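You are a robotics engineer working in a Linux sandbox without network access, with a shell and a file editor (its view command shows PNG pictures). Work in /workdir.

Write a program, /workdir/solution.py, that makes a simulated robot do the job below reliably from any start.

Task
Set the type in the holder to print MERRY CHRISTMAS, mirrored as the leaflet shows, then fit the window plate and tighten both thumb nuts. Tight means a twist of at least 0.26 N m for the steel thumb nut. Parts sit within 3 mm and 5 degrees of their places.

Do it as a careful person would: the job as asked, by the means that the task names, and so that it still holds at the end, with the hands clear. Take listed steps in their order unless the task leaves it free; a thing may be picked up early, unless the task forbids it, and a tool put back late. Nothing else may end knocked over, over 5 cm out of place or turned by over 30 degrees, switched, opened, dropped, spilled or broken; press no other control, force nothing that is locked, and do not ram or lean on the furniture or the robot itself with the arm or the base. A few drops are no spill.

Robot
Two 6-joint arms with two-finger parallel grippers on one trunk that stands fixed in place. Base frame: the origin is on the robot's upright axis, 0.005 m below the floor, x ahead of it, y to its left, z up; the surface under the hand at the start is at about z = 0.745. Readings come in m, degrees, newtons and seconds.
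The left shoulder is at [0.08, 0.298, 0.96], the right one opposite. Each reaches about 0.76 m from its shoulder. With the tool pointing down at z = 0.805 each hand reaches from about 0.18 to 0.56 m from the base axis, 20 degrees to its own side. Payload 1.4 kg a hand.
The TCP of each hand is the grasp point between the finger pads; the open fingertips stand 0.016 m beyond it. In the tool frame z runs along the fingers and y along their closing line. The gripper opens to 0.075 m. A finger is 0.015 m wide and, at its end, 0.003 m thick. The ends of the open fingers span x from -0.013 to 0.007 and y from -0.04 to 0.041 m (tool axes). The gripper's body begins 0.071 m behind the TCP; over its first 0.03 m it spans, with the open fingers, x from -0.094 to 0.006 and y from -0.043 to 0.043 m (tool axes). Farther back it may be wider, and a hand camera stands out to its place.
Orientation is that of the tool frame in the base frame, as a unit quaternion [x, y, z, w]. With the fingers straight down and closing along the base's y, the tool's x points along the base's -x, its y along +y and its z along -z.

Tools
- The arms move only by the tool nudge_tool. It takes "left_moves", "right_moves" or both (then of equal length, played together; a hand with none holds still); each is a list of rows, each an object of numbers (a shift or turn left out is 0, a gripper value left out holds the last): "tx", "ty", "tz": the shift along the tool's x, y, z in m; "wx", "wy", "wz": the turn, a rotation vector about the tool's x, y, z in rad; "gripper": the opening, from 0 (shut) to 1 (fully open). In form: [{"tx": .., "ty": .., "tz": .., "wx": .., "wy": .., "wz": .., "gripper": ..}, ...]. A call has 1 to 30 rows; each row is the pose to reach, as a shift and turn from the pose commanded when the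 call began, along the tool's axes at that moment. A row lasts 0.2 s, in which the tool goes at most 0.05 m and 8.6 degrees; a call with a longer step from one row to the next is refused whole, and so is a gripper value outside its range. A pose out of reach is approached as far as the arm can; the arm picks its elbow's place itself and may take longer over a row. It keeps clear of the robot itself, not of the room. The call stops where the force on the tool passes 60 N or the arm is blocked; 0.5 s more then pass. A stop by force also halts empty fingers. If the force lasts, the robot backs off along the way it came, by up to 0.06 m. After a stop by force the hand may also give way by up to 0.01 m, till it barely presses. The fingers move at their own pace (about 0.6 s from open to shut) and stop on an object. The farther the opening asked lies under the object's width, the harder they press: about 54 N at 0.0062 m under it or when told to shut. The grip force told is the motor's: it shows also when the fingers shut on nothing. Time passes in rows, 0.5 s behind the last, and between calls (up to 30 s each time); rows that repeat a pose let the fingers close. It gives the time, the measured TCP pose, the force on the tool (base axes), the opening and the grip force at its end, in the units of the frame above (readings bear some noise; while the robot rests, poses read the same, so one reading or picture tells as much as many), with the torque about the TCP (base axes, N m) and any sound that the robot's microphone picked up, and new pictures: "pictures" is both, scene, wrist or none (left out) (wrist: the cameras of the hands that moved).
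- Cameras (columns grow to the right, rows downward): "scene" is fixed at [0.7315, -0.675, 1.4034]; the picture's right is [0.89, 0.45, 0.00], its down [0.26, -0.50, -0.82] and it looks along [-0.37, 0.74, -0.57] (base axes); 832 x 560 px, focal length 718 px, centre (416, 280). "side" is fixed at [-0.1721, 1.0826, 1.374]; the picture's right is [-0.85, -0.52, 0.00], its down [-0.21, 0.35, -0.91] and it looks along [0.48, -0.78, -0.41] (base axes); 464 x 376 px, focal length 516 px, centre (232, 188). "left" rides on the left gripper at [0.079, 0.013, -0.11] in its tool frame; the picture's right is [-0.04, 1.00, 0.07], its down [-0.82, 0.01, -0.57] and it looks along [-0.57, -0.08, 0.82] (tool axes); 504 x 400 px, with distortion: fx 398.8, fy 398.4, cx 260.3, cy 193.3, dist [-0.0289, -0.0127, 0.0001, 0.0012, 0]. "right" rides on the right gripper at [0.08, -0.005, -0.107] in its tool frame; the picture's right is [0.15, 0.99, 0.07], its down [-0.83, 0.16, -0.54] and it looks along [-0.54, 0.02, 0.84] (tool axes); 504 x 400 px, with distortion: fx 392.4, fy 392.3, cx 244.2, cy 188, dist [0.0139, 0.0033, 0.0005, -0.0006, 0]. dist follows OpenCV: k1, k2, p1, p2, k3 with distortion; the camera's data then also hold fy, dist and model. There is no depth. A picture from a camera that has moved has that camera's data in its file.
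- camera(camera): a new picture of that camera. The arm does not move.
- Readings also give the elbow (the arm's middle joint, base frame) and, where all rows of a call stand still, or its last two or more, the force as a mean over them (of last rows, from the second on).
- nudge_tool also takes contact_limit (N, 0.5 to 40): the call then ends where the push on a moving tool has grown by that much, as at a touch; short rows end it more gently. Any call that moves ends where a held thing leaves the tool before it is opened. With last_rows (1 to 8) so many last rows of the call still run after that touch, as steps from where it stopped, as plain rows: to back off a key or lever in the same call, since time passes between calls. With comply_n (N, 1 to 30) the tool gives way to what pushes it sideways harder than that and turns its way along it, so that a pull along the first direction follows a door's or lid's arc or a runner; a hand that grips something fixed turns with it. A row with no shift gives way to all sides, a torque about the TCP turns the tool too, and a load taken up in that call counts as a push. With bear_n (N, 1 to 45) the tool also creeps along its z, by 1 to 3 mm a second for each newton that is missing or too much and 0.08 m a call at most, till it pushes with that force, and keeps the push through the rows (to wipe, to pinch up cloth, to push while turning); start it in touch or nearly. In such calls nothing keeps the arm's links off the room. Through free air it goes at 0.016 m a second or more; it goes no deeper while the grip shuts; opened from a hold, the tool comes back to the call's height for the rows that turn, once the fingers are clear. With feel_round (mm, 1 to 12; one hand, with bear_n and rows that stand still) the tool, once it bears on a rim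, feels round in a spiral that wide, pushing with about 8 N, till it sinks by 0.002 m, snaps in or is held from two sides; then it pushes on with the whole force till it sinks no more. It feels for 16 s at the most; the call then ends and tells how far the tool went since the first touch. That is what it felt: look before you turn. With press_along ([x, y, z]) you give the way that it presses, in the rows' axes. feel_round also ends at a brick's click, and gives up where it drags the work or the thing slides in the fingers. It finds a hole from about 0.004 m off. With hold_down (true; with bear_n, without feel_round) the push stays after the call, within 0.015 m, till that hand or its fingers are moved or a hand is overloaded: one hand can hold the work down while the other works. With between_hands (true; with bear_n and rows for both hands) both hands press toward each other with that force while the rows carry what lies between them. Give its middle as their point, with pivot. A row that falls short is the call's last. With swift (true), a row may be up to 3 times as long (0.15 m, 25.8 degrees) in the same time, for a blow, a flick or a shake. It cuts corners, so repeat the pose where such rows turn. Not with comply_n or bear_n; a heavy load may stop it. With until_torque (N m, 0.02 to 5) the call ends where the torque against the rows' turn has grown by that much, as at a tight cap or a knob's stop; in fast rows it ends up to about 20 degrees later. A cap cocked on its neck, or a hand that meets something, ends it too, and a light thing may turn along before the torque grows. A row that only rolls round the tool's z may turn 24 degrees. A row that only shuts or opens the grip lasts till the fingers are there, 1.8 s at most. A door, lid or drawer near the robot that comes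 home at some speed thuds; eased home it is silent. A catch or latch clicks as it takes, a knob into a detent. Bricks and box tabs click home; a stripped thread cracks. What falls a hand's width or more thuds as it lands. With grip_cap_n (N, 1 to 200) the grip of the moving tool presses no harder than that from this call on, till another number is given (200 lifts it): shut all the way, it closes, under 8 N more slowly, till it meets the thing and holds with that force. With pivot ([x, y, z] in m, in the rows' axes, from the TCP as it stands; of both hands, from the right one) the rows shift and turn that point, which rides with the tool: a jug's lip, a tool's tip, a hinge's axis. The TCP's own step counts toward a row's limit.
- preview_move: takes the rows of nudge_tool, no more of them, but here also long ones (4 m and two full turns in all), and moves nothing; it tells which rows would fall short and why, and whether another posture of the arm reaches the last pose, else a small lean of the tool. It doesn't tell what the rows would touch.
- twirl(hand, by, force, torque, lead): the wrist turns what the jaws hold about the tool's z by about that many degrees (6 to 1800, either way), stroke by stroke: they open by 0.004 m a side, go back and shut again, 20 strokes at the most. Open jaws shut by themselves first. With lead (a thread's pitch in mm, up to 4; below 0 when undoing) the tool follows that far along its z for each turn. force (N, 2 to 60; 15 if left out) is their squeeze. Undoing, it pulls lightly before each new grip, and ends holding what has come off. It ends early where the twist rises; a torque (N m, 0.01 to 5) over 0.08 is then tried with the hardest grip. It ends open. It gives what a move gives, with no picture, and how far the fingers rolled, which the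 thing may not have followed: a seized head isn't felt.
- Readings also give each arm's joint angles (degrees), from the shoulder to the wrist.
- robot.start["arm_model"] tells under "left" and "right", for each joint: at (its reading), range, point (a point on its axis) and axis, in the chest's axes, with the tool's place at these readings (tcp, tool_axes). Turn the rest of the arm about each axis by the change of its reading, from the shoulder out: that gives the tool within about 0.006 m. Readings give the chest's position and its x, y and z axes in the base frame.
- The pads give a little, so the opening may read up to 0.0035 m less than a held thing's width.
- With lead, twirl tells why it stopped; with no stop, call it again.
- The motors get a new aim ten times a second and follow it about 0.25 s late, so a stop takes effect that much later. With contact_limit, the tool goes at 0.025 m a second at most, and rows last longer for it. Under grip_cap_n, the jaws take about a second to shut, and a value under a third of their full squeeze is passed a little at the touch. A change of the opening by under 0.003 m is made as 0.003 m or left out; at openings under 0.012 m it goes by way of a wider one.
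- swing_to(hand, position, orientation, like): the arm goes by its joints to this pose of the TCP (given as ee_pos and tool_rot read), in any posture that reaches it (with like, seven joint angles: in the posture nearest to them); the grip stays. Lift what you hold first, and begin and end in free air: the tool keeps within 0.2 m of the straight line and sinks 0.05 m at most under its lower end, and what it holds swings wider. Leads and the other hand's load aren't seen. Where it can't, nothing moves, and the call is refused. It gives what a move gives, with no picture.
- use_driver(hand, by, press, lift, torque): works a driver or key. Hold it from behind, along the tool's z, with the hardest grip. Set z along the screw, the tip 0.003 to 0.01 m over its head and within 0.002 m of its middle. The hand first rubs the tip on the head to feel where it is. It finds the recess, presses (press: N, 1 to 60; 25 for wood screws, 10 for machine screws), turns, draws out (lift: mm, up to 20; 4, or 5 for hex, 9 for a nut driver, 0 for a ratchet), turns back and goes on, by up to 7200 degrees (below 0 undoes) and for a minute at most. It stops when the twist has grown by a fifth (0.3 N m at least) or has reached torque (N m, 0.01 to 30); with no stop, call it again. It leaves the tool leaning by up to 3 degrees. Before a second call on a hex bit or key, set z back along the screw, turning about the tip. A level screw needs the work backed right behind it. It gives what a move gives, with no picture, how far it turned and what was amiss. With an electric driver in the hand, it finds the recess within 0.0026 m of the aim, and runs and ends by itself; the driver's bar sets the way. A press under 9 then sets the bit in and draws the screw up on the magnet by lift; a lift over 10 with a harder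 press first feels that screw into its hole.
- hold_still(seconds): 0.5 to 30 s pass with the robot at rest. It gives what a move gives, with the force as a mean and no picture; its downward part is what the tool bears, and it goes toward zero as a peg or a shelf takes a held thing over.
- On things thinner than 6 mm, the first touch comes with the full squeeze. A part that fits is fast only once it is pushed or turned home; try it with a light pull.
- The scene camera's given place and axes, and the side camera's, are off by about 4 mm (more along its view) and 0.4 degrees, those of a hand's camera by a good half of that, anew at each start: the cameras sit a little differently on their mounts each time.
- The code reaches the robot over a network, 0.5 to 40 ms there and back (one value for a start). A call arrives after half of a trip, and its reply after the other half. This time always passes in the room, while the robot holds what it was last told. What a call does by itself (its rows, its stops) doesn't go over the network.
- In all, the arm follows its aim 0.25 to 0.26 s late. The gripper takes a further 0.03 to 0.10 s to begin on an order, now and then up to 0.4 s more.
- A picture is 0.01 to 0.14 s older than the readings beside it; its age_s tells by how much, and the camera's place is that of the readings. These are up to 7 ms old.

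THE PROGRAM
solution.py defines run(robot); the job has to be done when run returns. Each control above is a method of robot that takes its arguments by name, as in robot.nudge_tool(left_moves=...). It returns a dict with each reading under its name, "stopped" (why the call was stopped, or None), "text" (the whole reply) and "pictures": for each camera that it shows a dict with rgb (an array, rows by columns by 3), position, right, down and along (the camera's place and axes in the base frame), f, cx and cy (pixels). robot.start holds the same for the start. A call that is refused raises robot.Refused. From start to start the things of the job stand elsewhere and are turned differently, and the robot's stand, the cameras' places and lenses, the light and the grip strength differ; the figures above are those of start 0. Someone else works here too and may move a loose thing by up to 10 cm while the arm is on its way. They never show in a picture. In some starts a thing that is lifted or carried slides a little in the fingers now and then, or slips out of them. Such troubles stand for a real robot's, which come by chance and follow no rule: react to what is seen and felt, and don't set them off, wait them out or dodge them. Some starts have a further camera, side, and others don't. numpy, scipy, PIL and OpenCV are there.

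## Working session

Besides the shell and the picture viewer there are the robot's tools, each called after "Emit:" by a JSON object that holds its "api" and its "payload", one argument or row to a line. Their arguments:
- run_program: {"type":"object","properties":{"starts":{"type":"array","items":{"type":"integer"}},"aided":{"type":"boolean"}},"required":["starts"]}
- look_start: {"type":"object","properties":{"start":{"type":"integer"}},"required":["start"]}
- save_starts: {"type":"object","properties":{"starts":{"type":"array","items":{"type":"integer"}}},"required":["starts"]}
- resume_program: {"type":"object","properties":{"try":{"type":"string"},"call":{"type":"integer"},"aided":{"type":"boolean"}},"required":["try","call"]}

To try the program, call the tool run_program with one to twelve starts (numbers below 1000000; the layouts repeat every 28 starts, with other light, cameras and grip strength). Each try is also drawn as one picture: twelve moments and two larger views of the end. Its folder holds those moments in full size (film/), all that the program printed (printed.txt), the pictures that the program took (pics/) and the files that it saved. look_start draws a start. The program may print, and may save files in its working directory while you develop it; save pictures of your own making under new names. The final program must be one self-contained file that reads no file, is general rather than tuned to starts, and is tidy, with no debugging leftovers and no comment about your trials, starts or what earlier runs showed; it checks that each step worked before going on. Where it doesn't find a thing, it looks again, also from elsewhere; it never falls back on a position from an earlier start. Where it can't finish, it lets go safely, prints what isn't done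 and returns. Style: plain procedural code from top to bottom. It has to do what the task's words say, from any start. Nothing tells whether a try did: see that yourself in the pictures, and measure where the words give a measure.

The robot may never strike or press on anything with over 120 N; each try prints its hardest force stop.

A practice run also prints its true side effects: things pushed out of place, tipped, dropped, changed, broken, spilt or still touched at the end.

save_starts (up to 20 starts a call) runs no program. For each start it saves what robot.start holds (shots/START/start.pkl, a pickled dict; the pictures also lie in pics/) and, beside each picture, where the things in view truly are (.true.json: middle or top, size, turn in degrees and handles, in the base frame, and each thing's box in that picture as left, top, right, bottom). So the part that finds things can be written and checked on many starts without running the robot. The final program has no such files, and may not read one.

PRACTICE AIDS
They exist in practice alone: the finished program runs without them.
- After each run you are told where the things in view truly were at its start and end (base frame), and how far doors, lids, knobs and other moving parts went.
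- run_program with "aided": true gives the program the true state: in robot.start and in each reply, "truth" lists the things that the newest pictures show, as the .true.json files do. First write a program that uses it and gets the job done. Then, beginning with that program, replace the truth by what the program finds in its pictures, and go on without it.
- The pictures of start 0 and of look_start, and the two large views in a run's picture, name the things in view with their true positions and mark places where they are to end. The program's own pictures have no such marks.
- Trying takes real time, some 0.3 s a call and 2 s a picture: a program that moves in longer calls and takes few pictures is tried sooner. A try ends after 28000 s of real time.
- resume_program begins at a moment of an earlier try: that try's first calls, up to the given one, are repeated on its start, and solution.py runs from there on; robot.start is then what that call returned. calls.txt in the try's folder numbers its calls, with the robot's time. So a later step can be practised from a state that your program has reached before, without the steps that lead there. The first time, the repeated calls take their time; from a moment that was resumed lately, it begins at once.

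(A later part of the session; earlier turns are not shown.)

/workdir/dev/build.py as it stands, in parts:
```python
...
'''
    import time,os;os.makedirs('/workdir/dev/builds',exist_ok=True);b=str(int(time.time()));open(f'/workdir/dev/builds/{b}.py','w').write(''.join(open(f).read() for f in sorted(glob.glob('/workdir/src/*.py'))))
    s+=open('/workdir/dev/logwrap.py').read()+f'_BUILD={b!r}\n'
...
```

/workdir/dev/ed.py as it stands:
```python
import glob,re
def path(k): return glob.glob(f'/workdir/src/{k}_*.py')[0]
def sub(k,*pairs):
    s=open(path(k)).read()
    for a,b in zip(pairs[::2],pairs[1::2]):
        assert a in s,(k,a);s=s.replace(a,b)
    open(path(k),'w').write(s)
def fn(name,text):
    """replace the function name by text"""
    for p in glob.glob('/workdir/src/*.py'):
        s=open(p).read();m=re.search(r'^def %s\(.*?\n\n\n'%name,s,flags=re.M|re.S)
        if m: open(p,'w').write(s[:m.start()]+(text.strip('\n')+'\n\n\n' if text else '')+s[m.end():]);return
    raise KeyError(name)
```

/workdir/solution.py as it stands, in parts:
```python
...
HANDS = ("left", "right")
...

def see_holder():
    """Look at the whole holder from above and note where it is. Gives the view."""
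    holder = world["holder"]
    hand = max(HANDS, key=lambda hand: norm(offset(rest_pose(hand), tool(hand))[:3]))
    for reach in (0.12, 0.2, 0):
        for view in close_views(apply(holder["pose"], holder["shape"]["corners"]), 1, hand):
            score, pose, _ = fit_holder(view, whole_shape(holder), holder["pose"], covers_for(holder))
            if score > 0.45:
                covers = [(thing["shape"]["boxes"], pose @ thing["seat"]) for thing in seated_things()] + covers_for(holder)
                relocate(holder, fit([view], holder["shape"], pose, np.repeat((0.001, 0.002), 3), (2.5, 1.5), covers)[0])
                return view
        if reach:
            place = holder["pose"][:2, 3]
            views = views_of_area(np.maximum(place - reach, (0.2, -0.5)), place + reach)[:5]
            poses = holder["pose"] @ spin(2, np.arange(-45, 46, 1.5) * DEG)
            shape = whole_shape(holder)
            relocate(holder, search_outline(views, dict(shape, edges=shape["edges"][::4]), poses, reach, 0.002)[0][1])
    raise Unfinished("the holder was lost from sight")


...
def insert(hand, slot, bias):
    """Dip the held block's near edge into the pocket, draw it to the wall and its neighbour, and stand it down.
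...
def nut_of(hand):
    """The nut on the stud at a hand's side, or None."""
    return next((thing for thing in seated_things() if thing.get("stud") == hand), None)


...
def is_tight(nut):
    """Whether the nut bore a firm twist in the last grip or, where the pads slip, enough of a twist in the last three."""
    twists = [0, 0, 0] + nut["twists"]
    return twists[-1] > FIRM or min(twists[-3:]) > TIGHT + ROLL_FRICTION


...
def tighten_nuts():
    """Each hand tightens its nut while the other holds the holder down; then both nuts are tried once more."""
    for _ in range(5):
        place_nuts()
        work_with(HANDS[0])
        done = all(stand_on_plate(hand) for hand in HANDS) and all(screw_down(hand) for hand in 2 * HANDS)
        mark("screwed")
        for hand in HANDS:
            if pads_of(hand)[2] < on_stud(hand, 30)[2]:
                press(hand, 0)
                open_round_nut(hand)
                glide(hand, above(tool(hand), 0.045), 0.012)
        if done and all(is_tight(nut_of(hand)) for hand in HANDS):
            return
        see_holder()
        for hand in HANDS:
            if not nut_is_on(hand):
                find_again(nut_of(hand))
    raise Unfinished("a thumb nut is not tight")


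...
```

```bash
cd /workdir; cat > /tmp/e.py <<'E'
import sys,re;sys.path.insert(0,'/workdir/dev')
from ed import *
sub('n','''        if done and all(is_tight(nut_of(hand)) for hand in HANDS):
            return
        see_holder()
''','''        see_holder()
        if done and all(is_tight(nut_of(hand)) for hand in HANDS):
            return
''')
E
python /tmp/e.py; python dev/build.py final; python dev/names.py; grep -n "dbg\|mark(\|truth\|open(\|pickle\|print(" solution.py; cp solution.py dev/builds/final_a.py; cat src/e_shapes.py | cut -c1-160
```

```text
2620 lines
unused globals: ['run']
long lines: 0
2617:            print("Done:", steps.pop(0)[0])
2619:        print(f"Not done: {', '.join(name for name, _ in steps)} ({trouble})")
# ---------------------------------------------------------------- the parts' shapes, in 260ths of the holder's length

UP = np.array([0, 0, 1])
HOLDER_HEIGHT, POCKET_DEPTH, STUD_X, STUD_HEIGHT = 19.5, 6.5, 115, 16.3
POCKET_ENDS, POCKET_Y, BLOCK_WIDTH = (61.8, 79.3), (21, -21), 17
PLATE_THICKNESS, NUT_RADIUS, NUT_HEIGHT, COLLAR_HEIGHT, FACE_HEIGHT = 4, 13, 12.5, 2.5, 28.5

# The mirrored type faces: stroke width, half width and half height of the face, and strokes as x, y, x, y, ...
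FACES = {
    "A": (2.1, 9, 6.1, [(-5.1, -7, 0, 7, 5.1, -7), (-3, -2, 3, -2)]),
    "C": (2.2, 9, 9, [(-4.6, 3.4, -2.3, 5.2, 1, 5.4, 3.4, 4.2, 4.6, 1.4, 4.6, -1.4, 3.4, -4.2, 1, -5.4, -2.3, -5.2,
                       -4.6, -3.4)]),
    "E": (2.6, 5.4, 6.7, [(-6, 5.8, 6, 5.8), (-6, -5.8, 6, -5.8), (4, -6, 4, 6), (-3.7, 0, 4, 0)]),
    "H": (2.5, 9, 6.2, [(-4, -7, -4, 7), (4, -7, 4, 7), (-4, 0.2, 4, 0.2)]),
    "I": (2.9, 9, 7.1, [(0, -7, 0, 7)]),
    "M": (1.5, 9, 7, [(-3.7, -7, -3.7, 7), (3.7, -7, 3.7, 7), (-3.4, 7, 0, -6.3, 3.4, 7)]),
    "R": (2.3, 9, 6.2, [(4.1, -7, 4.1, 7), (4, 5.4, -1.8, 5.5, -4.3, 3.7, -4.3, 1.3, -2, -0.6, 4, -0.4),
                        (-1.3, -0.8, -5.2, -7)]),
    "S": (2.4, 9, 9, [(-4, 4.5, -1.3, 6, 2, 5.8, 4.1, 4, 3.6, 1.4, -4, -0.9, -4.7, -4, -2.1, -5.8, 2.3, -5.7, 4.5, -3.9)]),
    "T": (2.8, 5.8, 7, [(-6, 6.1, 6, 6.1), (0, -7, 0, 6)]),
    "Y": (2.5, 9, 6.8, [(-4.9, 7, 0, -1, 4.9, 7), (0, -1, 0, -7)]),
    "*": (1.2, 9, 9, [(0, 0, 0, 6.9), (-2, 6.05, 0, 4.15, 2, 6.05)]),
}


def holder_shape(unit):
    """Origin in the middle of the top face, y toward the short pocket."""
    edges = [edge_loop(rectangle(130, 42), 0, 4), edge_loop(rectangle(130, 42), -HOLDER_HEIGHT, 8)]
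    for half_length, y in zip(POCKET_ENDS, POCKET_Y):
        edges += [edge_loop(rectangle(half_length, 13.2, y)[::-1], 0, 4, UP),
                  edge_loop(rectangle(half_length, 13.2, y), -POCKET_DEPTH, 6, UP)]
    boxes = [box(130, 42, -HOLDER_HEIGHT, -POCKET_DEPTH), box(130, 7.8, -HOLDER_HEIGHT, 0)]
    for side in (1, -1):
        boxes += [box(130, 3.9, -HOLDER_HEIGHT, 0, 0, side * 38.1), box(25.35, 42, -HOLDER_HEIGHT, 0, side * 104.65),
                  box(34.1, 21, -HOLDER_HEIGHT, 0, side * 95.9, 21), box(3, 3, -1, STUD_HEIGHT, side * STUD_X)]
    return shape_of(edges, boxes, unit)


def plate_shape(unit):
    """Origin in the middle of the lower face, y toward the short window."""
    side = [(97.5, -40), (97.5, -17), (134, -17), (134, 17), (97.5, 17), (97.5, 40)]
    edges = [edge_loop(circle(3.5, 10, x), PLATE_THICKNESS, 3) for x in (STUD_X, -STUD_X)]
    for z, step in ((PLATE_THICKNESS, 4), (0, 8)):
        edges += [edge_loop(corners, z, step) for corners in
                  (side + [(-x, -y) for x, y in side], rectangle(81.5, 10.7, -21), rectangle(64, 10.7, 21))]
    parts = [(81.5, 10.3, 0, 0)]
    for s in (1, -1):
        parts += [(97.5, 4.15, 0, s * 35.85), (8, 40, s * 89.5, 0), (16.75, 20, s * 80.75, 20), (26.25, 17, s * 107.75, 0)]
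    return shape_of(edges, [box(a, b, 0, PLATE_THICKNESS, x, y) for a, b, x, y in parts], unit)


def nut_shape(unit):
    """Origin in the middle of the lower face of its collar."""
    edges = [edge_loop(circle(NUT_RADIUS, 40), NUT_HEIGHT, 9), edge_loop(circle(3, 14)[::-1], NUT_HEIGHT, 9, UP)]
    return shape_of(edges, [box(NUT_RADIUS * np.cos(a), NUT_RADIUS * np.sin(a), 0, NUT_HEIGHT)
                            for a in np.array([22, 45, 68]) * DEG], unit)


@functools.cache
def ink(sign):
    """A type face as seen from above: 20 x 20 units, ten pixels to the unit, rows along its y."""
    width, half_width, half_height, strokes = FACES[sign]
    image = np.zeros((201, 201), np.uint8)
    for stroke, angle in itertools.product(strokes, np.arange(6 if sign == "*" else 1) * 60 * DEG):
        corners = np.reshape(stroke, (-1, 2)) @ spin(2, angle)[:2, :2]
        cv2.polylines(image, [np.int32(corners * 10 + 100.5)], False, 1, round(width * 10 - 0.5))
    away = np.abs(np.arange(-100, 101)) / 10
    return image * (away <= half_width) * (away[:, None] <= half_height)


@functools.cache
def block_shape(unit, sign=None):
    """Origin in the middle of the foot's sole, y toward the letter's head."""
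    edges = [edge_loop(rectangle(8.5, 12.5), z, 2.5) for z in (0, 5.7)] + [edge_loop(rectangle(8.25, 9.3), 27.8, 1.5)]
    for y in (1, -1):
        edges.append(edge_line((-8.5, 9.4 * y, 5.7), (8.5, 9.4 * y, 5.7), 2.5))
        for x in (8.5, -8.5):
            edges += [edge_line((x, 9.4 * y, 6.5), (x, 9.4 * y, 26.5), 2), edge_line((x, 12.5 * y, 0), (x, 12.5 * y, 5.7), 2)]
    for outline in cv2.findContours(ink(sign), cv2.RETR_LIST, cv2.CHAIN_APPROX_NONE)[0] if sign else ():
        edges.append(edge_loop((outline[::15, 0] / 10 - 10).tolist(), FACE_HEIGHT, 9, UP))
    return shape_of(edges, [box(8.5, 12.5, 0, 5.7), box(8.5, 9.4, 0, 27.8)], unit)


def battens_shape(unit):
    """The two battens under the plate, in its frame."""
    return shape_of([np.zeros((0, 9))], [box(9, 50, -10, 0, x) for x in (86, -86)], unit)


def thing_of(kind, pose, sign=None):
    unit = world["unit"]
    shape = block_shape(unit, sign) if kind == "block" else \
        {"holder": holder_shape, "plate": plate_shape, "battens": battens_shape, "nut": nut_shape}[kind](unit)
    return {"kind": kind, "sign": sign, "shape": shape, "pose": pose}


def middle_of(thing):
    return apply(thing["pose"], thing["shape"]["middle"])


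def top_edges(thing):
    edges = thing["shape"]["edges"]
    return edges[edges[:, 2] > edges[:, 2].max() - 0.0012]


def nut_outline(view, nut):
    """A nut's shape for a view: where its top hardly shows, its sides and its lower rim count as well."""
    eye, shape = apply(inv(nut["pose"]), view["pose"][:3, 3]), nut["shape"]
    x, y = NUT_RADIUS * eye[:2] / norm(eye[:2])
    sides = [edge_line((s * y, -s * x, COLLAR_HEIGHT), (s * y, -s * x, NUT_HEIGHT), 0.5) for s in (1, -1)]
    more = shape_of(sides + [edge_loop(circle(NUT_RADIUS, 40), COLLAR_HEIGHT, 9)], shape["boxes"], world["unit"])
    return shape if eye[2] > 0.27 * norm(eye) else dict(shape, edges=np.vstack([shape["edges"], more["edges"]]))


def whole_shape(thing):
    """A thing's edges and boxes; the holder's go together with those of what sits in it."""
    edges, boxes = [thing["shape"]["edges"]], [thing["shape"]["boxes"]]
    for other in seated_things() if thing["kind"] == "holder" else ():
        seat = other["seat"]
        edges.append((top_edges(other).reshape(-1, 3) @ seat[:3, :3].T).reshape(-1, 9) + np.r_[seat[:3, 3], np.zeros(6)])
        boxes.append(np.sort(apply(seat, other["shape"]["boxes"]), axis=1))
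    return dict(thing["shape"], edges=np.vstack(edges), boxes=np.vstack(boxes))


def covers_for(thing):
    """The other things that may hide a part of this one."""
    others = [other for other in world["things"] if other is not thing and not ("seat" in other and thing["kind"] == "holder")]
    return [(other["shape"]["boxes"], other["pose"]) for other in others
            if norm(middle_of(other) - middle_of(thing)) < thing["shape"]["radius"] + other["shape"]["radius"] + 0.07]


def off_mat(points):
    """How far points lie outside the mat's outline (below 0: inside)."""
    return (np.abs(apply(inv(world["mat"]), points))[..., :2] - world["mat size"]).max(-1)


def floor_at(points):
    return np.where(off_mat(points) < 0, MAT_TOP, TABLE_TOP)


def resting(shape, axes, place, floor):
    """The pose with these axes whose middle is over the place and whose lowest corner is on the floor."""
    x, y, _ = place - axes[:3, :3] @ shape["middle"]
    return pose_of((x, y, floor - (shape["corners"] @ axes[2, :3]).min()), axes[:3, :3])
```

Emit:
{"api": "run_program", "payload": {
  "starts": [149,150,151,152,153,154,155,156,157,158]
}}

```text
start 149: the program ran to its end; ended at 2594 s after 1352 calls; force stops 0; side effects: none; picture: runs/051_start149/film.png
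truly, at the start (base frame, m): wooden type holder middle [0.556, -0.048, 0.765], turned -76.0 degrees; snowflake type block middle [0.409, 0.195, 0.746], turned -127.0 degrees; letter m type block middle [0.416, 0.086, 0.752], turned -136.0 degrees; letter e type block middle [0.737, -0.304, 0.76], turned -89.0 degrees; letter r type block middle [0.664, 0.261, 0.76], turned 142.0 degrees; letter r type block middle [0.544, 0.153, 0.76], turned 74.0 degrees; letter y type block middle [0.593, -0.212, 0.76], turned -109.0 degrees; snowflake type block middle [0.398, 0.314, 0.752], turned -49.0 degrees; letter c type block middle [0.469, 0.097, 0.76], turned 121.0 degrees; letter h type block middle [0.421, -0.047, 0.752], turned -171.0 degrees; letter r type block middle [0.307, 0.227, 0.752], turned -24.0 degrees; letter i type block middle [0.401, -0.223, 0.752], turned -36.0 degrees; letter s type block middle [0.412, 0.033, 0.752], turned -110.0 degrees; letter t type block middle [0.391, -0.368, 0.752], turned -10.0 degrees; letter m type block middle [0.503, 0.326, 0.752], turned -53.0 degrees; letter a type block middle [0.489, -0.129, 0.76], turned -172.0 degrees
truly, at the end (base frame, m): wooden type holder middle [0.375, 0.001, 0.757], turned -88.0 degrees; snowflake type block middle [0.395, 0.057, 0.766], turned 92.0 degrees; letter m type block middle [0.351, 0.038, 0.766], turned -88.0 degrees; letter e type block middle [0.397, -0.018, 0.766], turned -88.0 degrees; letter r type block middle [0.397, 0.002, 0.766], turned -88.0 degrees; letter r type block middle [0.353, -0.039, 0.766], turned -88.0 degrees; letter y type block middle [0.396, 0.038, 0.766], turned -88.0 degrees; snowflake type block middle [0.399, -0.055, 0.766], turned -88.0 degrees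; letter c type block middle [0.354, -0.075, 0.766], turned -88.0 degrees; letter h type block middle [0.354, -0.057, 0.766], turned -88.0 degrees; letter r type block middle [0.396, 0.02, 0.766], turned -88.0 degrees; letter i type block middle [0.353, -0.021, 0.766], turned 92.0 degrees; letter s type block middle [0.352, 0.0, 0.766], turned -89.0 degrees; letter t type block middle [0.351, 0.02, 0.766], turned -89.0 degrees; letter m type block middle [0.398, -0.037, 0.766], turned -88.0 degrees; letter a type block middle [0.35, 0.056, 0.766], turned -88.0 degrees
Done: finding the parts
Done: setting the type
Done: fitting the plate
Done: tightening the thumb nuts

start 150: the program ran to its end; ended at 2403 s after 1198 calls; force stops 0; side effects: none; picture: runs/051_start150/film.png
truly, at the start (base frame, m): wooden type holder middle [0.496, 0.056, 0.761], turned -66.0 degrees; snowflake type block middle [0.357, 0.175, 0.749], turned 120.0 degrees; letter m type block middle [0.402, -0.095, 0.749], turned 2.0 degrees; letter e type block middle [0.575, -0.215, 0.756], turned -4.0 degrees; letter r type block middle [0.409, 0.05, 0.756], turned 33.0 degrees; letter r type block middle [0.493, -0.174, 0.756], turned -151.0 degrees; letter y type block middle [0.356, -0.273, 0.749], turned 11.0 degrees; snowflake type block middle [0.282, 0.15, 0.749], turned 18.0 degrees; letter c type block middle [0.398, 0.275, 0.756], turned 171.0 degrees; letter h type block middle [0.556, -0.11, 0.756], turned 85.0 degrees; letter r type block middle [0.299, 0.043, 0.749], turned -49.0 degrees; letter i type block middle [0.376, -0.037, 0.749], turned 40.0 degrees; letter s type block middle [0.253, 0.202, 0.749], turned -125.0 degrees; letter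 t type block middle [0.363, 0.02, 0.749], turned -170.0 degrees; letter m type block middle [0.618, 0.344, 0.756], turned -62.0 degrees; letter a type block middle [0.473, -0.252, 0.756], turned -117.0 degrees
truly, at the end (base frame, m): wooden type holder middle [0.33, 0.0, 0.753], turned -83.0 degrees; snowflake type block middle [0.345, 0.057, 0.762], turned 97.0 degrees; letter m type block middle [0.356, -0.035, 0.762], turned -83.0 degrees; letter e type block middle [0.354, -0.017, 0.762], turned -83.0 degrees; letter r type block middle [0.351, 0.002, 0.762], turned -83.0 degrees; letter r type block middle [0.313, -0.04, 0.762], turned -83.0 degrees; letter y type block middle [0.347, 0.039, 0.762], turned -83.0 degrees; snowflake type block middle [0.358, -0.052, 0.762], turned -83.0 degrees; letter c type block middle [0.316, -0.076, 0.762], turned -83.0 degrees; letter h type block middle [0.314, -0.058, 0.762], turned -83.0 degrees; letter r type block middle [0.349, 0.021, 0.762], turned -84.0 degrees; letter i type block middle [0.31, -0.022, 0.762], turned -83.0 degrees; letter s type block middle [0.308, -0.003, 0.762], turned -83.0 degrees; letter t type block middle [0.306, 0.017, 0.762], turned -83.0 degrees; letter m type block middle [0.304, 0.035, 0.762], turned -83.0 degrees; letter a type block middle [0.301, 0.052, 0.762], turned -83.0 degrees
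Done: finding the parts
Done: setting the type
Done: fitting the plate
Done: tightening the thumb nuts

start 151: the program ran to its end; ended at 2306 s after 1257 calls; force stops 0; side effects: none; picture: runs/051_start151/film.png
truly, at the start (base frame, m): wooden type holder middle [0.506, -0.019, 0.769], turned -76.0 degrees; snowflake type block middle [0.298, -0.05, 0.757], turned 105.0 degrees; letter m type block middle [0.49, 0.167, 0.765], turned -92.0 degrees; letter e type block middle [0.504, 0.283, 0.765], turned 96.0 degrees; letter r type block middle [0.446, 0.145, 0.765], turned -55.0 degrees; letter r type block middle [0.383, -0.304, 0.757], turned -153.0 degrees; letter y type block middle [0.276, -0.104, 0.757], turned -174.0 degrees; snowflake type block middle [0.476, -0.288, 0.765], turned 107.0 degrees; letter c type block middle [0.536, -0.335, 0.765], turned 34.0 degrees; letter h type block middle [0.438, -0.375, 0.757], turned 19.0 degrees; letter r type block middle [0.369, -0.114, 0.757], turned 9.0 degrees; letter i type block middle [0.408, -0.042, 0.765], turned -179.0 degrees; letter s type block middle [0.343, 0.213, 0.757], turned 32.0 degrees; letter t type block middle [0.576, -0.183, 0.765], turned -136.0 degrees; letter m type block middle [0.278, 0.064, 0.757], turned 23.0 degrees; letter a type block middle [0.399, 0.109, 0.765], turned 158.0 degrees
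truly, at the end (base frame, m): wooden type holder middle [0.328, -0.007, 0.761], turned -91.0 degrees; snowflake type block middle [0.349, 0.044, 0.769], turned -91.0 degrees; letter m type block middle [0.347, -0.041, 0.769], turned -91.0 degrees; letter e type block middle [0.347, -0.025, 0.769], turned -91.0 degrees; letter r type block middle [0.349, 0.011, 0.769], turned -91.0 degrees; letter r type block middle [0.348, -0.007, 0.769], turned -92.0 degrees; letter y type block middle [0.349, 0.028, 0.769], turned -91.0 degrees; snowflake type block middle [0.347, -0.058, 0.769], turned -91.0 degrees; letter c type block middle [0.305, -0.074, 0.769], turned -91.0 degrees; letter h type block middle [0.306, -0.057, 0.769], turned -91.0 degrees; letter r type block middle [0.307, -0.041, 0.769], turned -91.0 degrees; letter i type block middle [0.307, -0.024, 0.769], turned 89.0 degrees; letter s type block middle [0.309, 0.062, 0.769], turned -91.0 degrees; letter t type block middle [0.308, 0.013, 0.769], turned -92.0 degrees; letter m type block middle [0.308, 0.029, 0.769], turned -91.0 degrees; letter a type block middle [0.309, 0.046, 0.769], turned -91.0 degrees
Done: finding the parts
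Done: setting the type
Done: fitting the plate
Done: tightening the thumb nuts

start 152: the program ran to its end; ended at 2966 s after 1479 calls; force stops 0; side effects: none; picture: runs/051_start152/film.png
truly, at the start (base frame, m): wooden type holder middle [0.497, -0.026, 0.772], turned -84.0 degrees; snowflake type block middle [0.346, 0.232, 0.76], turned 25.0 degrees; letter m type block middle [0.226, -0.195, 0.76], turned 175.0 degrees; letter e type block middle [0.486, 0.283, 0.768], turned -42.0 degrees; letter r type block middle [0.347, -0.046, 0.76], turned -70.0 degrees; letter r type block middle [0.304, -0.115, 0.76], turned 112.0 degrees; letter y type block middle [0.309, -0.206, 0.76], turned -34.0 degrees; snowflake type block middle [0.435, 0.25, 0.76], turned 7.0 degrees; letter c type block middle [0.427, -0.021, 0.768], turned 167.0 degrees; letter h type block middle [0.547, 0.225, 0.768], turned 178.0 degrees; letter r type block middle [0.728, 0.084, 0.768], turned 113.0 degrees; letter i type block middle [0.39, -0.157, 0.768], turned -116.0 degrees; letter s type block middle [0.629, 0.197, 0.768], turned -3.0 degrees; letter t type block middle [0.56, -0.199, 0.768], turned 158.0 degrees; letter m type block middle [0.385, 0.014, 0.76], turned -118.0 degrees; letter a type block middle [0.481, -0.379, 0.76], turned 30.0 degrees
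truly, at the end (base frame, m): wooden type holder middle [0.34, 0.002, 0.765], turned -102.0 degrees; snowflake type block middle [0.371, 0.047, 0.773], turned -102.0 degrees; letter m type block middle [0.328, 0.04, 0.773], turned -102.0 degrees; letter e type block middle [0.356, -0.02, 0.773], turned -102.0 degrees; letter r type block middle [0.36, -0.002, 0.773], turned -102.0 degrees; letter r type block middle [0.364, 0.015, 0.773], turned -102.0 degrees; letter y type block middle [0.368, 0.031, 0.773], turned -102.0 degrees; snowflake type block middle [0.349, -0.053, 0.773], turned -102.0 degrees; letter c type block middle [0.305, -0.061, 0.773], turned -103.0 degrees; letter h type block middle [0.309, -0.045, 0.773], turned -102.0 degrees; letter r type block middle [0.312, -0.029, 0.773], turned -102.0 degrees; letter i type block middle [0.316, -0.012, 0.773], turned 77.0 degrees; letter s type block middle [0.32, 0.006, 0.773], turned -101.0 degrees; letter t type block middle [0.324, 0.024, 0.773], turned -103.0 degrees; letter m type block middle [0.353, -0.037, 0.773], turned -102.0 degrees; letter a type block middle [0.331, 0.057, 0.773], turned -102.0 degrees
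Done: finding the parts
Done: setting the type
Done: fitting the plate
Done: tightening the thumb nuts

start 153: the program ran to its end; ended at 2415 s after 1228 calls; force stops 0; side effects: none; picture: runs/051_start153/film.png
truly, at the start (base frame, m): wooden type holder middle [0.51, 0.087, 0.771], turned -80.0 degrees; snowflake type block middle [0.46, 0.291, 0.766], turned 51.0 degrees; letter m type block middle [0.362, -0.037, 0.758], turned -103.0 degrees; letter e type block middle [0.476, -0.19, 0.766], turned 60.0 degrees; letter r type block middle [0.357, 0.412, 0.758], turned -41.0 degrees; letter r type block middle [0.412, -0.159, 0.762], turned -55.0 degrees; letter y type block middle [0.368, 0.283, 0.766], turned 8.0 degrees; snowflake type block middle [0.309, 0.127, 0.758], turned 178.0 degrees; letter c type block middle [0.495, -0.242, 0.766], turned -5.0 degrees; letter h type block middle [0.493, -0.121, 0.766], turned -171.0 degrees; letter r type block middle [0.427, 0.119, 0.766], turned 56.0 degrees; letter i type block middle [0.44, 0.023, 0.766], turned -148.0 degrees; letter s type block middle [0.447, -0.056, 0.766], turned 143.0 degrees; letter t type block middle [0.68, -0.086, 0.766], turned 106.0 degrees; letter m type block middle [0.427, 0.428, 0.758], turned 6.0 degrees; letter a type block middle [0.547, 0.371, 0.766], turned -49.0 degrees
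truly, at the end (base frame, m): wooden type holder middle [0.347, -0.002, 0.763], turned -81.0 degrees; snowflake type block middle [0.359, 0.056, 0.772], turned -81.0 degrees; letter m type block middle [0.319, 0.032, 0.772], turned -81.0 degrees; letter e type block middle [0.371, -0.018, 0.772], turned -80.0 degrees; letter r type block middle [0.368, 0.003, 0.772], turned -80.0 degrees; letter r type block middle [0.331, -0.043, 0.772], turned -81.0 degrees; letter y type block middle [0.362, 0.039, 0.772], turned -81.0 degrees; snowflake type block middle [0.377, -0.053, 0.772], turned 99.0 degrees; letter c type block middle [0.337, -0.079, 0.772], turned -81.0 degrees; letter h type block middle [0.334, -0.061, 0.772], turned -81.0 degrees; letter r type block middle [0.365, 0.021, 0.772], turned -80.0 degrees; letter i type block middle [0.328, -0.025, 0.772], turned -82.0 degrees; letter s type block middle [0.313, 0.067, 0.772], turned -80.0 degrees; letter t type block middle [0.322, 0.013, 0.772], turned -81.0 degrees; letter m type block middle [0.375, -0.036, 0.772], turned -81.0 degrees; letter a type block middle [0.316, 0.049, 0.772], turned -80.0 degrees
Done: finding the parts
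Done: setting the type
Done: fitting the plate
Done: tightening the thumb nuts

start 154: the program ran to its end; ended at 2442 s after 1274 calls; force stops 0; side effects: none; picture: runs/051_start154/film.png
truly, at the start (base frame, m): wooden type holder middle [0.506, 0.086, 0.76], turned -90.0 degrees; snowflake type block middle [0.37, 0.353, 0.755], turned 28.0 degrees; letter m type block middle [0.451, -0.278, 0.741], turned -62.0 degrees; letter e type block middle [0.408, 0.281, 0.755], turned 122.0 degrees; letter r type block middle [0.391, 0.434, 0.748], turned 156.0 degrees; letter r type block middle [0.309, 0.222, 0.748], turned -150.0 degrees; letter y type block middle [0.321, -0.073, 0.748], turned 71.0 degrees; snowflake type block middle [0.518, 0.352, 0.755], turned 19.0 degrees; letter c type block middle [0.476, -0.159, 0.755], turned 25.0 degrees; letter h type block middle [0.508, 0.269, 0.755], turned -82.0 degrees; letter r type block middle [0.427, 0.111, 0.755], turned 173.0 degrees; letter i type block middle [0.376, 0.072, 0.755], turned -119.0 degrees; letter s type block middle [0.406, -0.054, 0.755], turned -48.0 degrees; letter t type block middle [0.395, 0.188, 0.755], turned 44.0 degrees; letter m type block middle [0.243, 0.219, 0.748], turned -110.0 degrees; letter a type block middle [0.627, -0.182, 0.755], turned 136.0 degrees
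truly, at the end (base frame, m): wooden type holder middle [0.433, -0.002, 0.76], turned -86.0 degrees; snowflake type block middle [0.452, 0.055, 0.769], turned -86.0 degrees; letter m type block middle [0.409, 0.034, 0.769], turned -86.0 degrees; letter e type block middle [0.457, -0.02, 0.769], turned -86.0 degrees; letter r type block middle [0.454, 0.019, 0.769], turned -86.0 degrees; letter r type block middle [0.456, -0.001, 0.769], turned -85.0 degrees; letter y type block middle [0.453, 0.037, 0.769], turned -86.0 degrees; snowflake type block middle [0.459, -0.056, 0.769], turned -86.0 degrees; letter c type block middle [0.416, -0.077, 0.769], turned -86.0 degrees; letter h type block middle [0.415, -0.059, 0.769], turned -86.0 degrees; letter r type block middle [0.414, -0.041, 0.769], turned -86.0 degrees; letter i type block middle [0.412, -0.022, 0.769], turned 95.0 degrees; letter s type block middle [0.406, 0.071, 0.769], turned -87.0 degrees; letter t type block middle [0.41, 0.015, 0.769], turned -87.0 degrees; letter m type block middle [0.458, -0.038, 0.769], turned -87.0 degrees; letter a type block middle [0.407, 0.052, 0.769], turned -86.0 degrees
Done: finding the parts
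Done: setting the type
Done: fitting the plate
Done: tightening the thumb nuts

start 155: the program ran to its end; ended at 2696 s after 1387 calls; force stops 0; side effects: none; picture: runs/051_start155/film.png
truly, at the start (base frame, m): wooden type holder middle [0.464, 0.126, 0.77], turned -70.0 degrees; snowflake type block middle [0.351, 0.092, 0.759], turned -73.0 degrees; letter m type block middle [0.348, -0.186, 0.759], turned -117.0 degrees; letter e type block middle [0.655, 0.338, 0.756], turned 75.0 degrees; letter r type block middle [0.396, 0.114, 0.766], turned -95.0 degrees; letter r type block middle [0.449, 0.364, 0.766], turned 116.0 degrees; letter y type block middle [0.472, -0.055, 0.766], turned 138.0 degrees; snowflake type block middle [0.547, -0.025, 0.766], turned -178.0 degrees; letter c type block middle [0.516, -0.203, 0.766], turned 2.0 degrees; letter h type block middle [0.322, -0.145, 0.759], turned -152.0 degrees; letter r type block middle [0.357, 0.055, 0.759], turned -107.0 degrees; letter i type block middle [0.459, -0.251, 0.759], turned -140.0 degrees; letter s type block middle [0.332, 0.153, 0.759], turned 72.0 degrees; letter t type block middle [0.383, 0.43, 0.766], turned -76.0 degrees; letter m type block middle [0.208, 0.24, 0.759], turned -169.0 degrees; letter a type block middle [0.628, -0.109, 0.766], turned 173.0 degrees
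truly, at the end (base frame, m): wooden type holder middle [0.416, -0.01, 0.77], turned -84.0 degrees; snowflake type block middle [0.441, -0.057, 0.778], turned -84.0 degrees; letter m type block middle [0.392, 0.021, 0.778], turned -84.0 degrees; letter e type block middle [0.437, -0.025, 0.778], turned -84.0 degrees; letter r type block middle [0.4, -0.046, 0.778], turned -84.0 degrees; letter r type block middle [0.435, -0.009, 0.778], turned -85.0 degrees; letter y type block middle [0.432, 0.025, 0.778], turned -84.0 degrees; snowflake type block middle [0.43, 0.041, 0.778], turned -84.0 degrees; letter c type block middle [0.403, -0.078, 0.778], turned -84.0 degrees; letter h type block middle [0.401, -0.062, 0.778], turned -84.0 degrees; letter r type block middle [0.433, 0.009, 0.778], turned -84.0 degrees; letter i type block middle [0.398, -0.03, 0.778], turned -84.0 degrees; letter s type block middle [0.389, 0.053, 0.778], turned -84.0 degrees; letter t type block middle [0.394, 0.005, 0.778], turned -84.0 degrees; letter m type block middle [0.439, -0.041, 0.778], turned -84.0 degrees; letter a type block middle [0.39, 0.037, 0.778], turned -84.0 degrees
Done: finding the parts
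Done: setting the type
Done: fitting the plate
Done: tightening the thumb nuts

start 156: the program ran to its end; ended at 2276 s after 1199 calls; force stops 0; side effects: none; picture: runs/051_start156/film.png
truly, at the start (base frame, m): wooden type holder middle [0.489, -0.03, 0.758], turned -86.0 degrees; snowflake type block middle [0.301, 0.026, 0.746], turned -96.0 degrees; letter m type block middle [0.315, -0.133, 0.746], turned 104.0 degrees; letter e type block middle [0.378, -0.148, 0.753], turned -57.0 degrees; letter r type block middle [0.64, -0.232, 0.753], turned 55.0 degrees; letter r type block middle [0.368, 0.095, 0.746], turned -177.0 degrees; letter y type block middle [0.235, -0.128, 0.746], turned 40.0 degrees; snowflake type block middle [0.257, 0.19, 0.746], turned 40.0 degrees; letter c type block middle [0.464, 0.241, 0.753], turned -31.0 degrees; letter h type block middle [0.641, 0.276, 0.753], turned 156.0 degrees; letter r type block middle [0.508, 0.328, 0.749], turned 23.0 degrees; letter i type block middle [0.339, -0.319, 0.753], turned -99.0 degrees; letter s type block middle [0.348, 0.024, 0.746], turned 17.0 degrees; letter t type block middle [0.527, -0.271, 0.753], turned -41.0 degrees; letter m type block middle [0.293, 0.082, 0.746], turned -78.0 degrees; letter a type block middle [0.589, 0.161, 0.753], turned 114.0 degrees
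truly, at the end (base frame, m): wooden type holder middle [0.431, -0.008, 0.758], turned -101.0 degrees; snowflake type block middle [0.464, 0.041, 0.767], turned -101.0 degrees; letter m type block middle [0.417, 0.032, 0.767], turned -101.0 degrees; letter e type block middle [0.449, -0.031, 0.767], turned -101.0 degrees; letter r type block middle [0.452, -0.013, 0.767], turned -102.0 degrees; letter r type block middle [0.456, 0.006, 0.767], turned -101.0 degrees; letter y type block middle [0.46, 0.024, 0.767], turned -101.0 degrees; snowflake type block middle [0.442, -0.066, 0.767], turned 79.0 degrees; letter c type block middle [0.395, -0.076, 0.767], turned -101.0 degrees; letter h type block middle [0.398, -0.059, 0.767], turned -101.0 degrees; letter r type block middle [0.402, -0.041, 0.767], turned -101.0 degrees; letter i type block middle [0.406, -0.023, 0.767], turned -102.0 degrees; letter s type block middle [0.41, -0.004, 0.767], turned -102.0 degrees; letter t type block middle [0.414, 0.014, 0.767], turned -101.0 degrees; letter m type block middle [0.445, -0.048, 0.767], turned -101.0 degrees; letter a type block middle [0.421, 0.05, 0.767], turned -101.0 degrees
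Done: finding the parts
Done: setting the type
Done: fitting the plate
Done: tightening the thumb nuts

start 157: the program ran to its end; ended at 2517 s after 1299 calls; force stops 0; side effects: none; picture: runs/051_start157/film.png
truly, at the start (base frame, m): wooden type holder middle [0.588, -0.067, 0.773], turned -81.0 degrees; snowflake type block middle [0.37, 0.039, 0.761], turned -13.0 degrees; letter m type block middle [0.39, -0.078, 0.761], turned 65.0 degrees; letter e type block middle [0.489, -0.134, 0.768], turned 34.0 degrees; letter r type block middle [0.255, 0.17, 0.761], turned -57.0 degrees; letter r type block middle [0.68, 0.149, 0.768], turned 23.0 degrees; letter y type block middle [0.44, -0.047, 0.763], turned -91.0 degrees; snowflake type block middle [0.413, 0.283, 0.761], turned -138.0 degrees; letter c type block middle [0.504, -0.17, 0.768], turned 110.0 degrees; letter h type block middle [0.457, 0.158, 0.768], turned -25.0 degrees; letter r type block middle [0.557, -0.233, 0.768], turned 162.0 degrees; letter i type block middle [0.478, -0.207, 0.768], turned -80.0 degrees; letter s type block middle [0.431, 0.014, 0.761], turned -145.0 degrees; letter t type block middle [0.413, -0.231, 0.761], turned 45.0 degrees; letter m type block middle [0.519, 0.25, 0.768], turned 95.0 degrees; letter a type block middle [0.488, 0.007, 0.768], turned 144.0 degrees
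truly, at the end (base frame, m): wooden type holder middle [0.359, -0.002, 0.765], turned -89.0 degrees; snowflake type block middle [0.381, -0.054, 0.773], turned -89.0 degrees; letter m type block middle [0.338, 0.032, 0.773], turned -89.0 degrees; letter e type block middle [0.38, -0.02, 0.773], turned -89.0 degrees; letter r type block middle [0.339, -0.038, 0.773], turned -89.0 degrees; letter r type block middle [0.38, -0.003, 0.773], turned -89.0 degrees; letter y type block middle [0.379, 0.032, 0.773], turned -89.0 degrees; snowflake type block middle [0.379, 0.049, 0.773], turned 91.0 degrees; letter c type block middle [0.34, -0.072, 0.773], turned -89.0 degrees; letter h type block middle [0.34, -0.055, 0.773], turned -89.0 degrees; letter r type block middle [0.38, 0.015, 0.773], turned -89.0 degrees; letter i type block middle [0.339, -0.021, 0.773], turned -89.0 degrees; letter s type block middle [0.337, 0.066, 0.773], turned -89.0 degrees; letter t type block middle [0.338, 0.015, 0.773], turned -89.0 degrees; letter m type block middle [0.381, -0.037, 0.773], turned -89.0 degrees; letter a type block middle [0.337, 0.049, 0.773], turned -89.0 degrees
Done: finding the parts
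Done: setting the type
Done: fitting the plate
Done: tightening the thumb nuts

start 158: the program ran to its end; ended at 2614 s after 1411 calls; force stops 0; side effects: none; picture: runs/051_start158/film.png
truly, at the start (base frame, m): wooden type holder middle [0.587, -0.007, 0.757], turned -86.0 degrees; snowflake type block middle [0.426, 0.058, 0.745], turned -176.0 degrees; letter m type block middle [0.491, -0.215, 0.745], turned -153.0 degrees; letter e type block middle [0.516, -0.112, 0.753], turned 101.0 degrees; letter r type block middle [0.402, -0.076, 0.745], turned -113.0 degrees; letter r type block middle [0.495, 0.067, 0.753], turned -28.0 degrees; letter y type block middle [0.35, -0.271, 0.745], turned 70.0 degrees; snowflake type block middle [0.418, 0.204, 0.739], turned 8.0 degrees; letter c type block middle [0.574, 0.196, 0.753], turned -86.0 degrees; letter h type block middle [0.449, -0.34, 0.745], turned -128.0 degrees; letter r type block middle [0.463, 0.172, 0.753], turned -2.0 degrees; letter i type block middle [0.521, -0.277, 0.753], turned 48.0 degrees; letter s type block middle [0.345, 0.156, 0.745], turned -50.0 degrees; letter t type block middle [0.734, 0.172, 0.753], turned -122.0 degrees; letter m type block middle [0.732, -0.296, 0.753], turned -89.0 degrees; letter a type block middle [0.745, -0.219, 0.753], turned 157.0 degrees
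truly, at the end (base frame, m): wooden type holder middle [0.399, -0.005, 0.749], turned -86.0 degrees; snowflake type block middle [0.424, -0.056, 0.758], turned 94.0 degrees; letter m type block middle [0.422, -0.039, 0.758], turned -86.0 degrees; letter e type block middle [0.421, -0.022, 0.758], turned -86.0 degrees; letter r type block middle [0.42, -0.004, 0.758], turned -86.0 degrees; letter r type block middle [0.381, -0.043, 0.758], turned -86.0 degrees; letter y type block middle [0.418, 0.031, 0.758], turned -86.0 degrees; snowflake type block middle [0.416, 0.048, 0.758], turned -86.0 degrees; letter c type block middle [0.384, -0.076, 0.758], turned -86.0 degrees; letter h type block middle [0.382, -0.059, 0.758], turned -86.0 degrees; letter r type block middle [0.419, 0.014, 0.758], turned -86.0 degrees; letter i type block middle [0.38, -0.026, 0.758], turned 94.0 degrees; letter s type block middle [0.379, -0.006, 0.758], turned -85.0 degrees; letter t type block middle [0.377, 0.012, 0.758], turned -87.0 degrees; letter m type block middle [0.376, 0.029, 0.758], turned -86.0 degrees; letter a type block middle [0.375, 0.045, 0.758], turned -86.0 degrees
Done: finding the parts
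Done: setting the type
Done: fitting the plate
Done: tightening the thumb nuts
```

```bash
cd /workdir; cat > dev/w3.py <<'E'
import sys,glob,cv2,numpy as np,os,re
ims=[]
for d in sorted(glob.glob(f'/workdir/runs/{sys.argv[1]}_*')):
    f=max(glob.glob(d+'/pics/*.png')+glob.glob(d+'/pics/*.jpg'),key=lambda f:int(os.path.basename(f).split('_')[0]));print(f)
    im=cv2.imread(f);cv2.putText(im,d[-3:],(3,16),0,.6,(0,255,255),2);ims.append(im)
ims+=[ims[0]*0]*(-len(ims)%4)
cv2.imwrite('/tmp/a.png',np.vstack([np.hstack(ims[k:k+4]) for k in range(0,len(ims),4)]))
E
python dev/w3.py 051; ls runs/051_start149; tail -5 runs/051_start149/calls.txt | cut -c1-400; grep -c "" runs/051_start149/calls.txt; grep -il "left the tool\|thud" runs/051_*/calls.txt
```

```text
/workdir/runs/051_start149/pics/1421_left.png
/workdir/runs/051_start150/pics/1266_left.png
/workdir/runs/051_start151/pics/1325_left.png
/workdir/runs/051_start152/pics/1549_right.png
/workdir/runs/051_start153/pics/1295_right.png
/workdir/runs/051_start154/pics/1342_right.png
/workdir/runs/051_start155/pics/1458_left.png
/workdir/runs/051_start156/pics/1264_left.png
/workdir/runs/051_start157/pics/1369_left.png
/workdir/runs/051_start158/pics/1480_left.png
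calls.txt
film
film.png
pics
printed.txt
solution.py
1348 2585.2 s nudge_tool
1349 2587.7 s nudge_tool
1350 2587.7 s camera
1351 2592.8 s nudge_tool
1352 2594.3 s nudge_tool
1352
```

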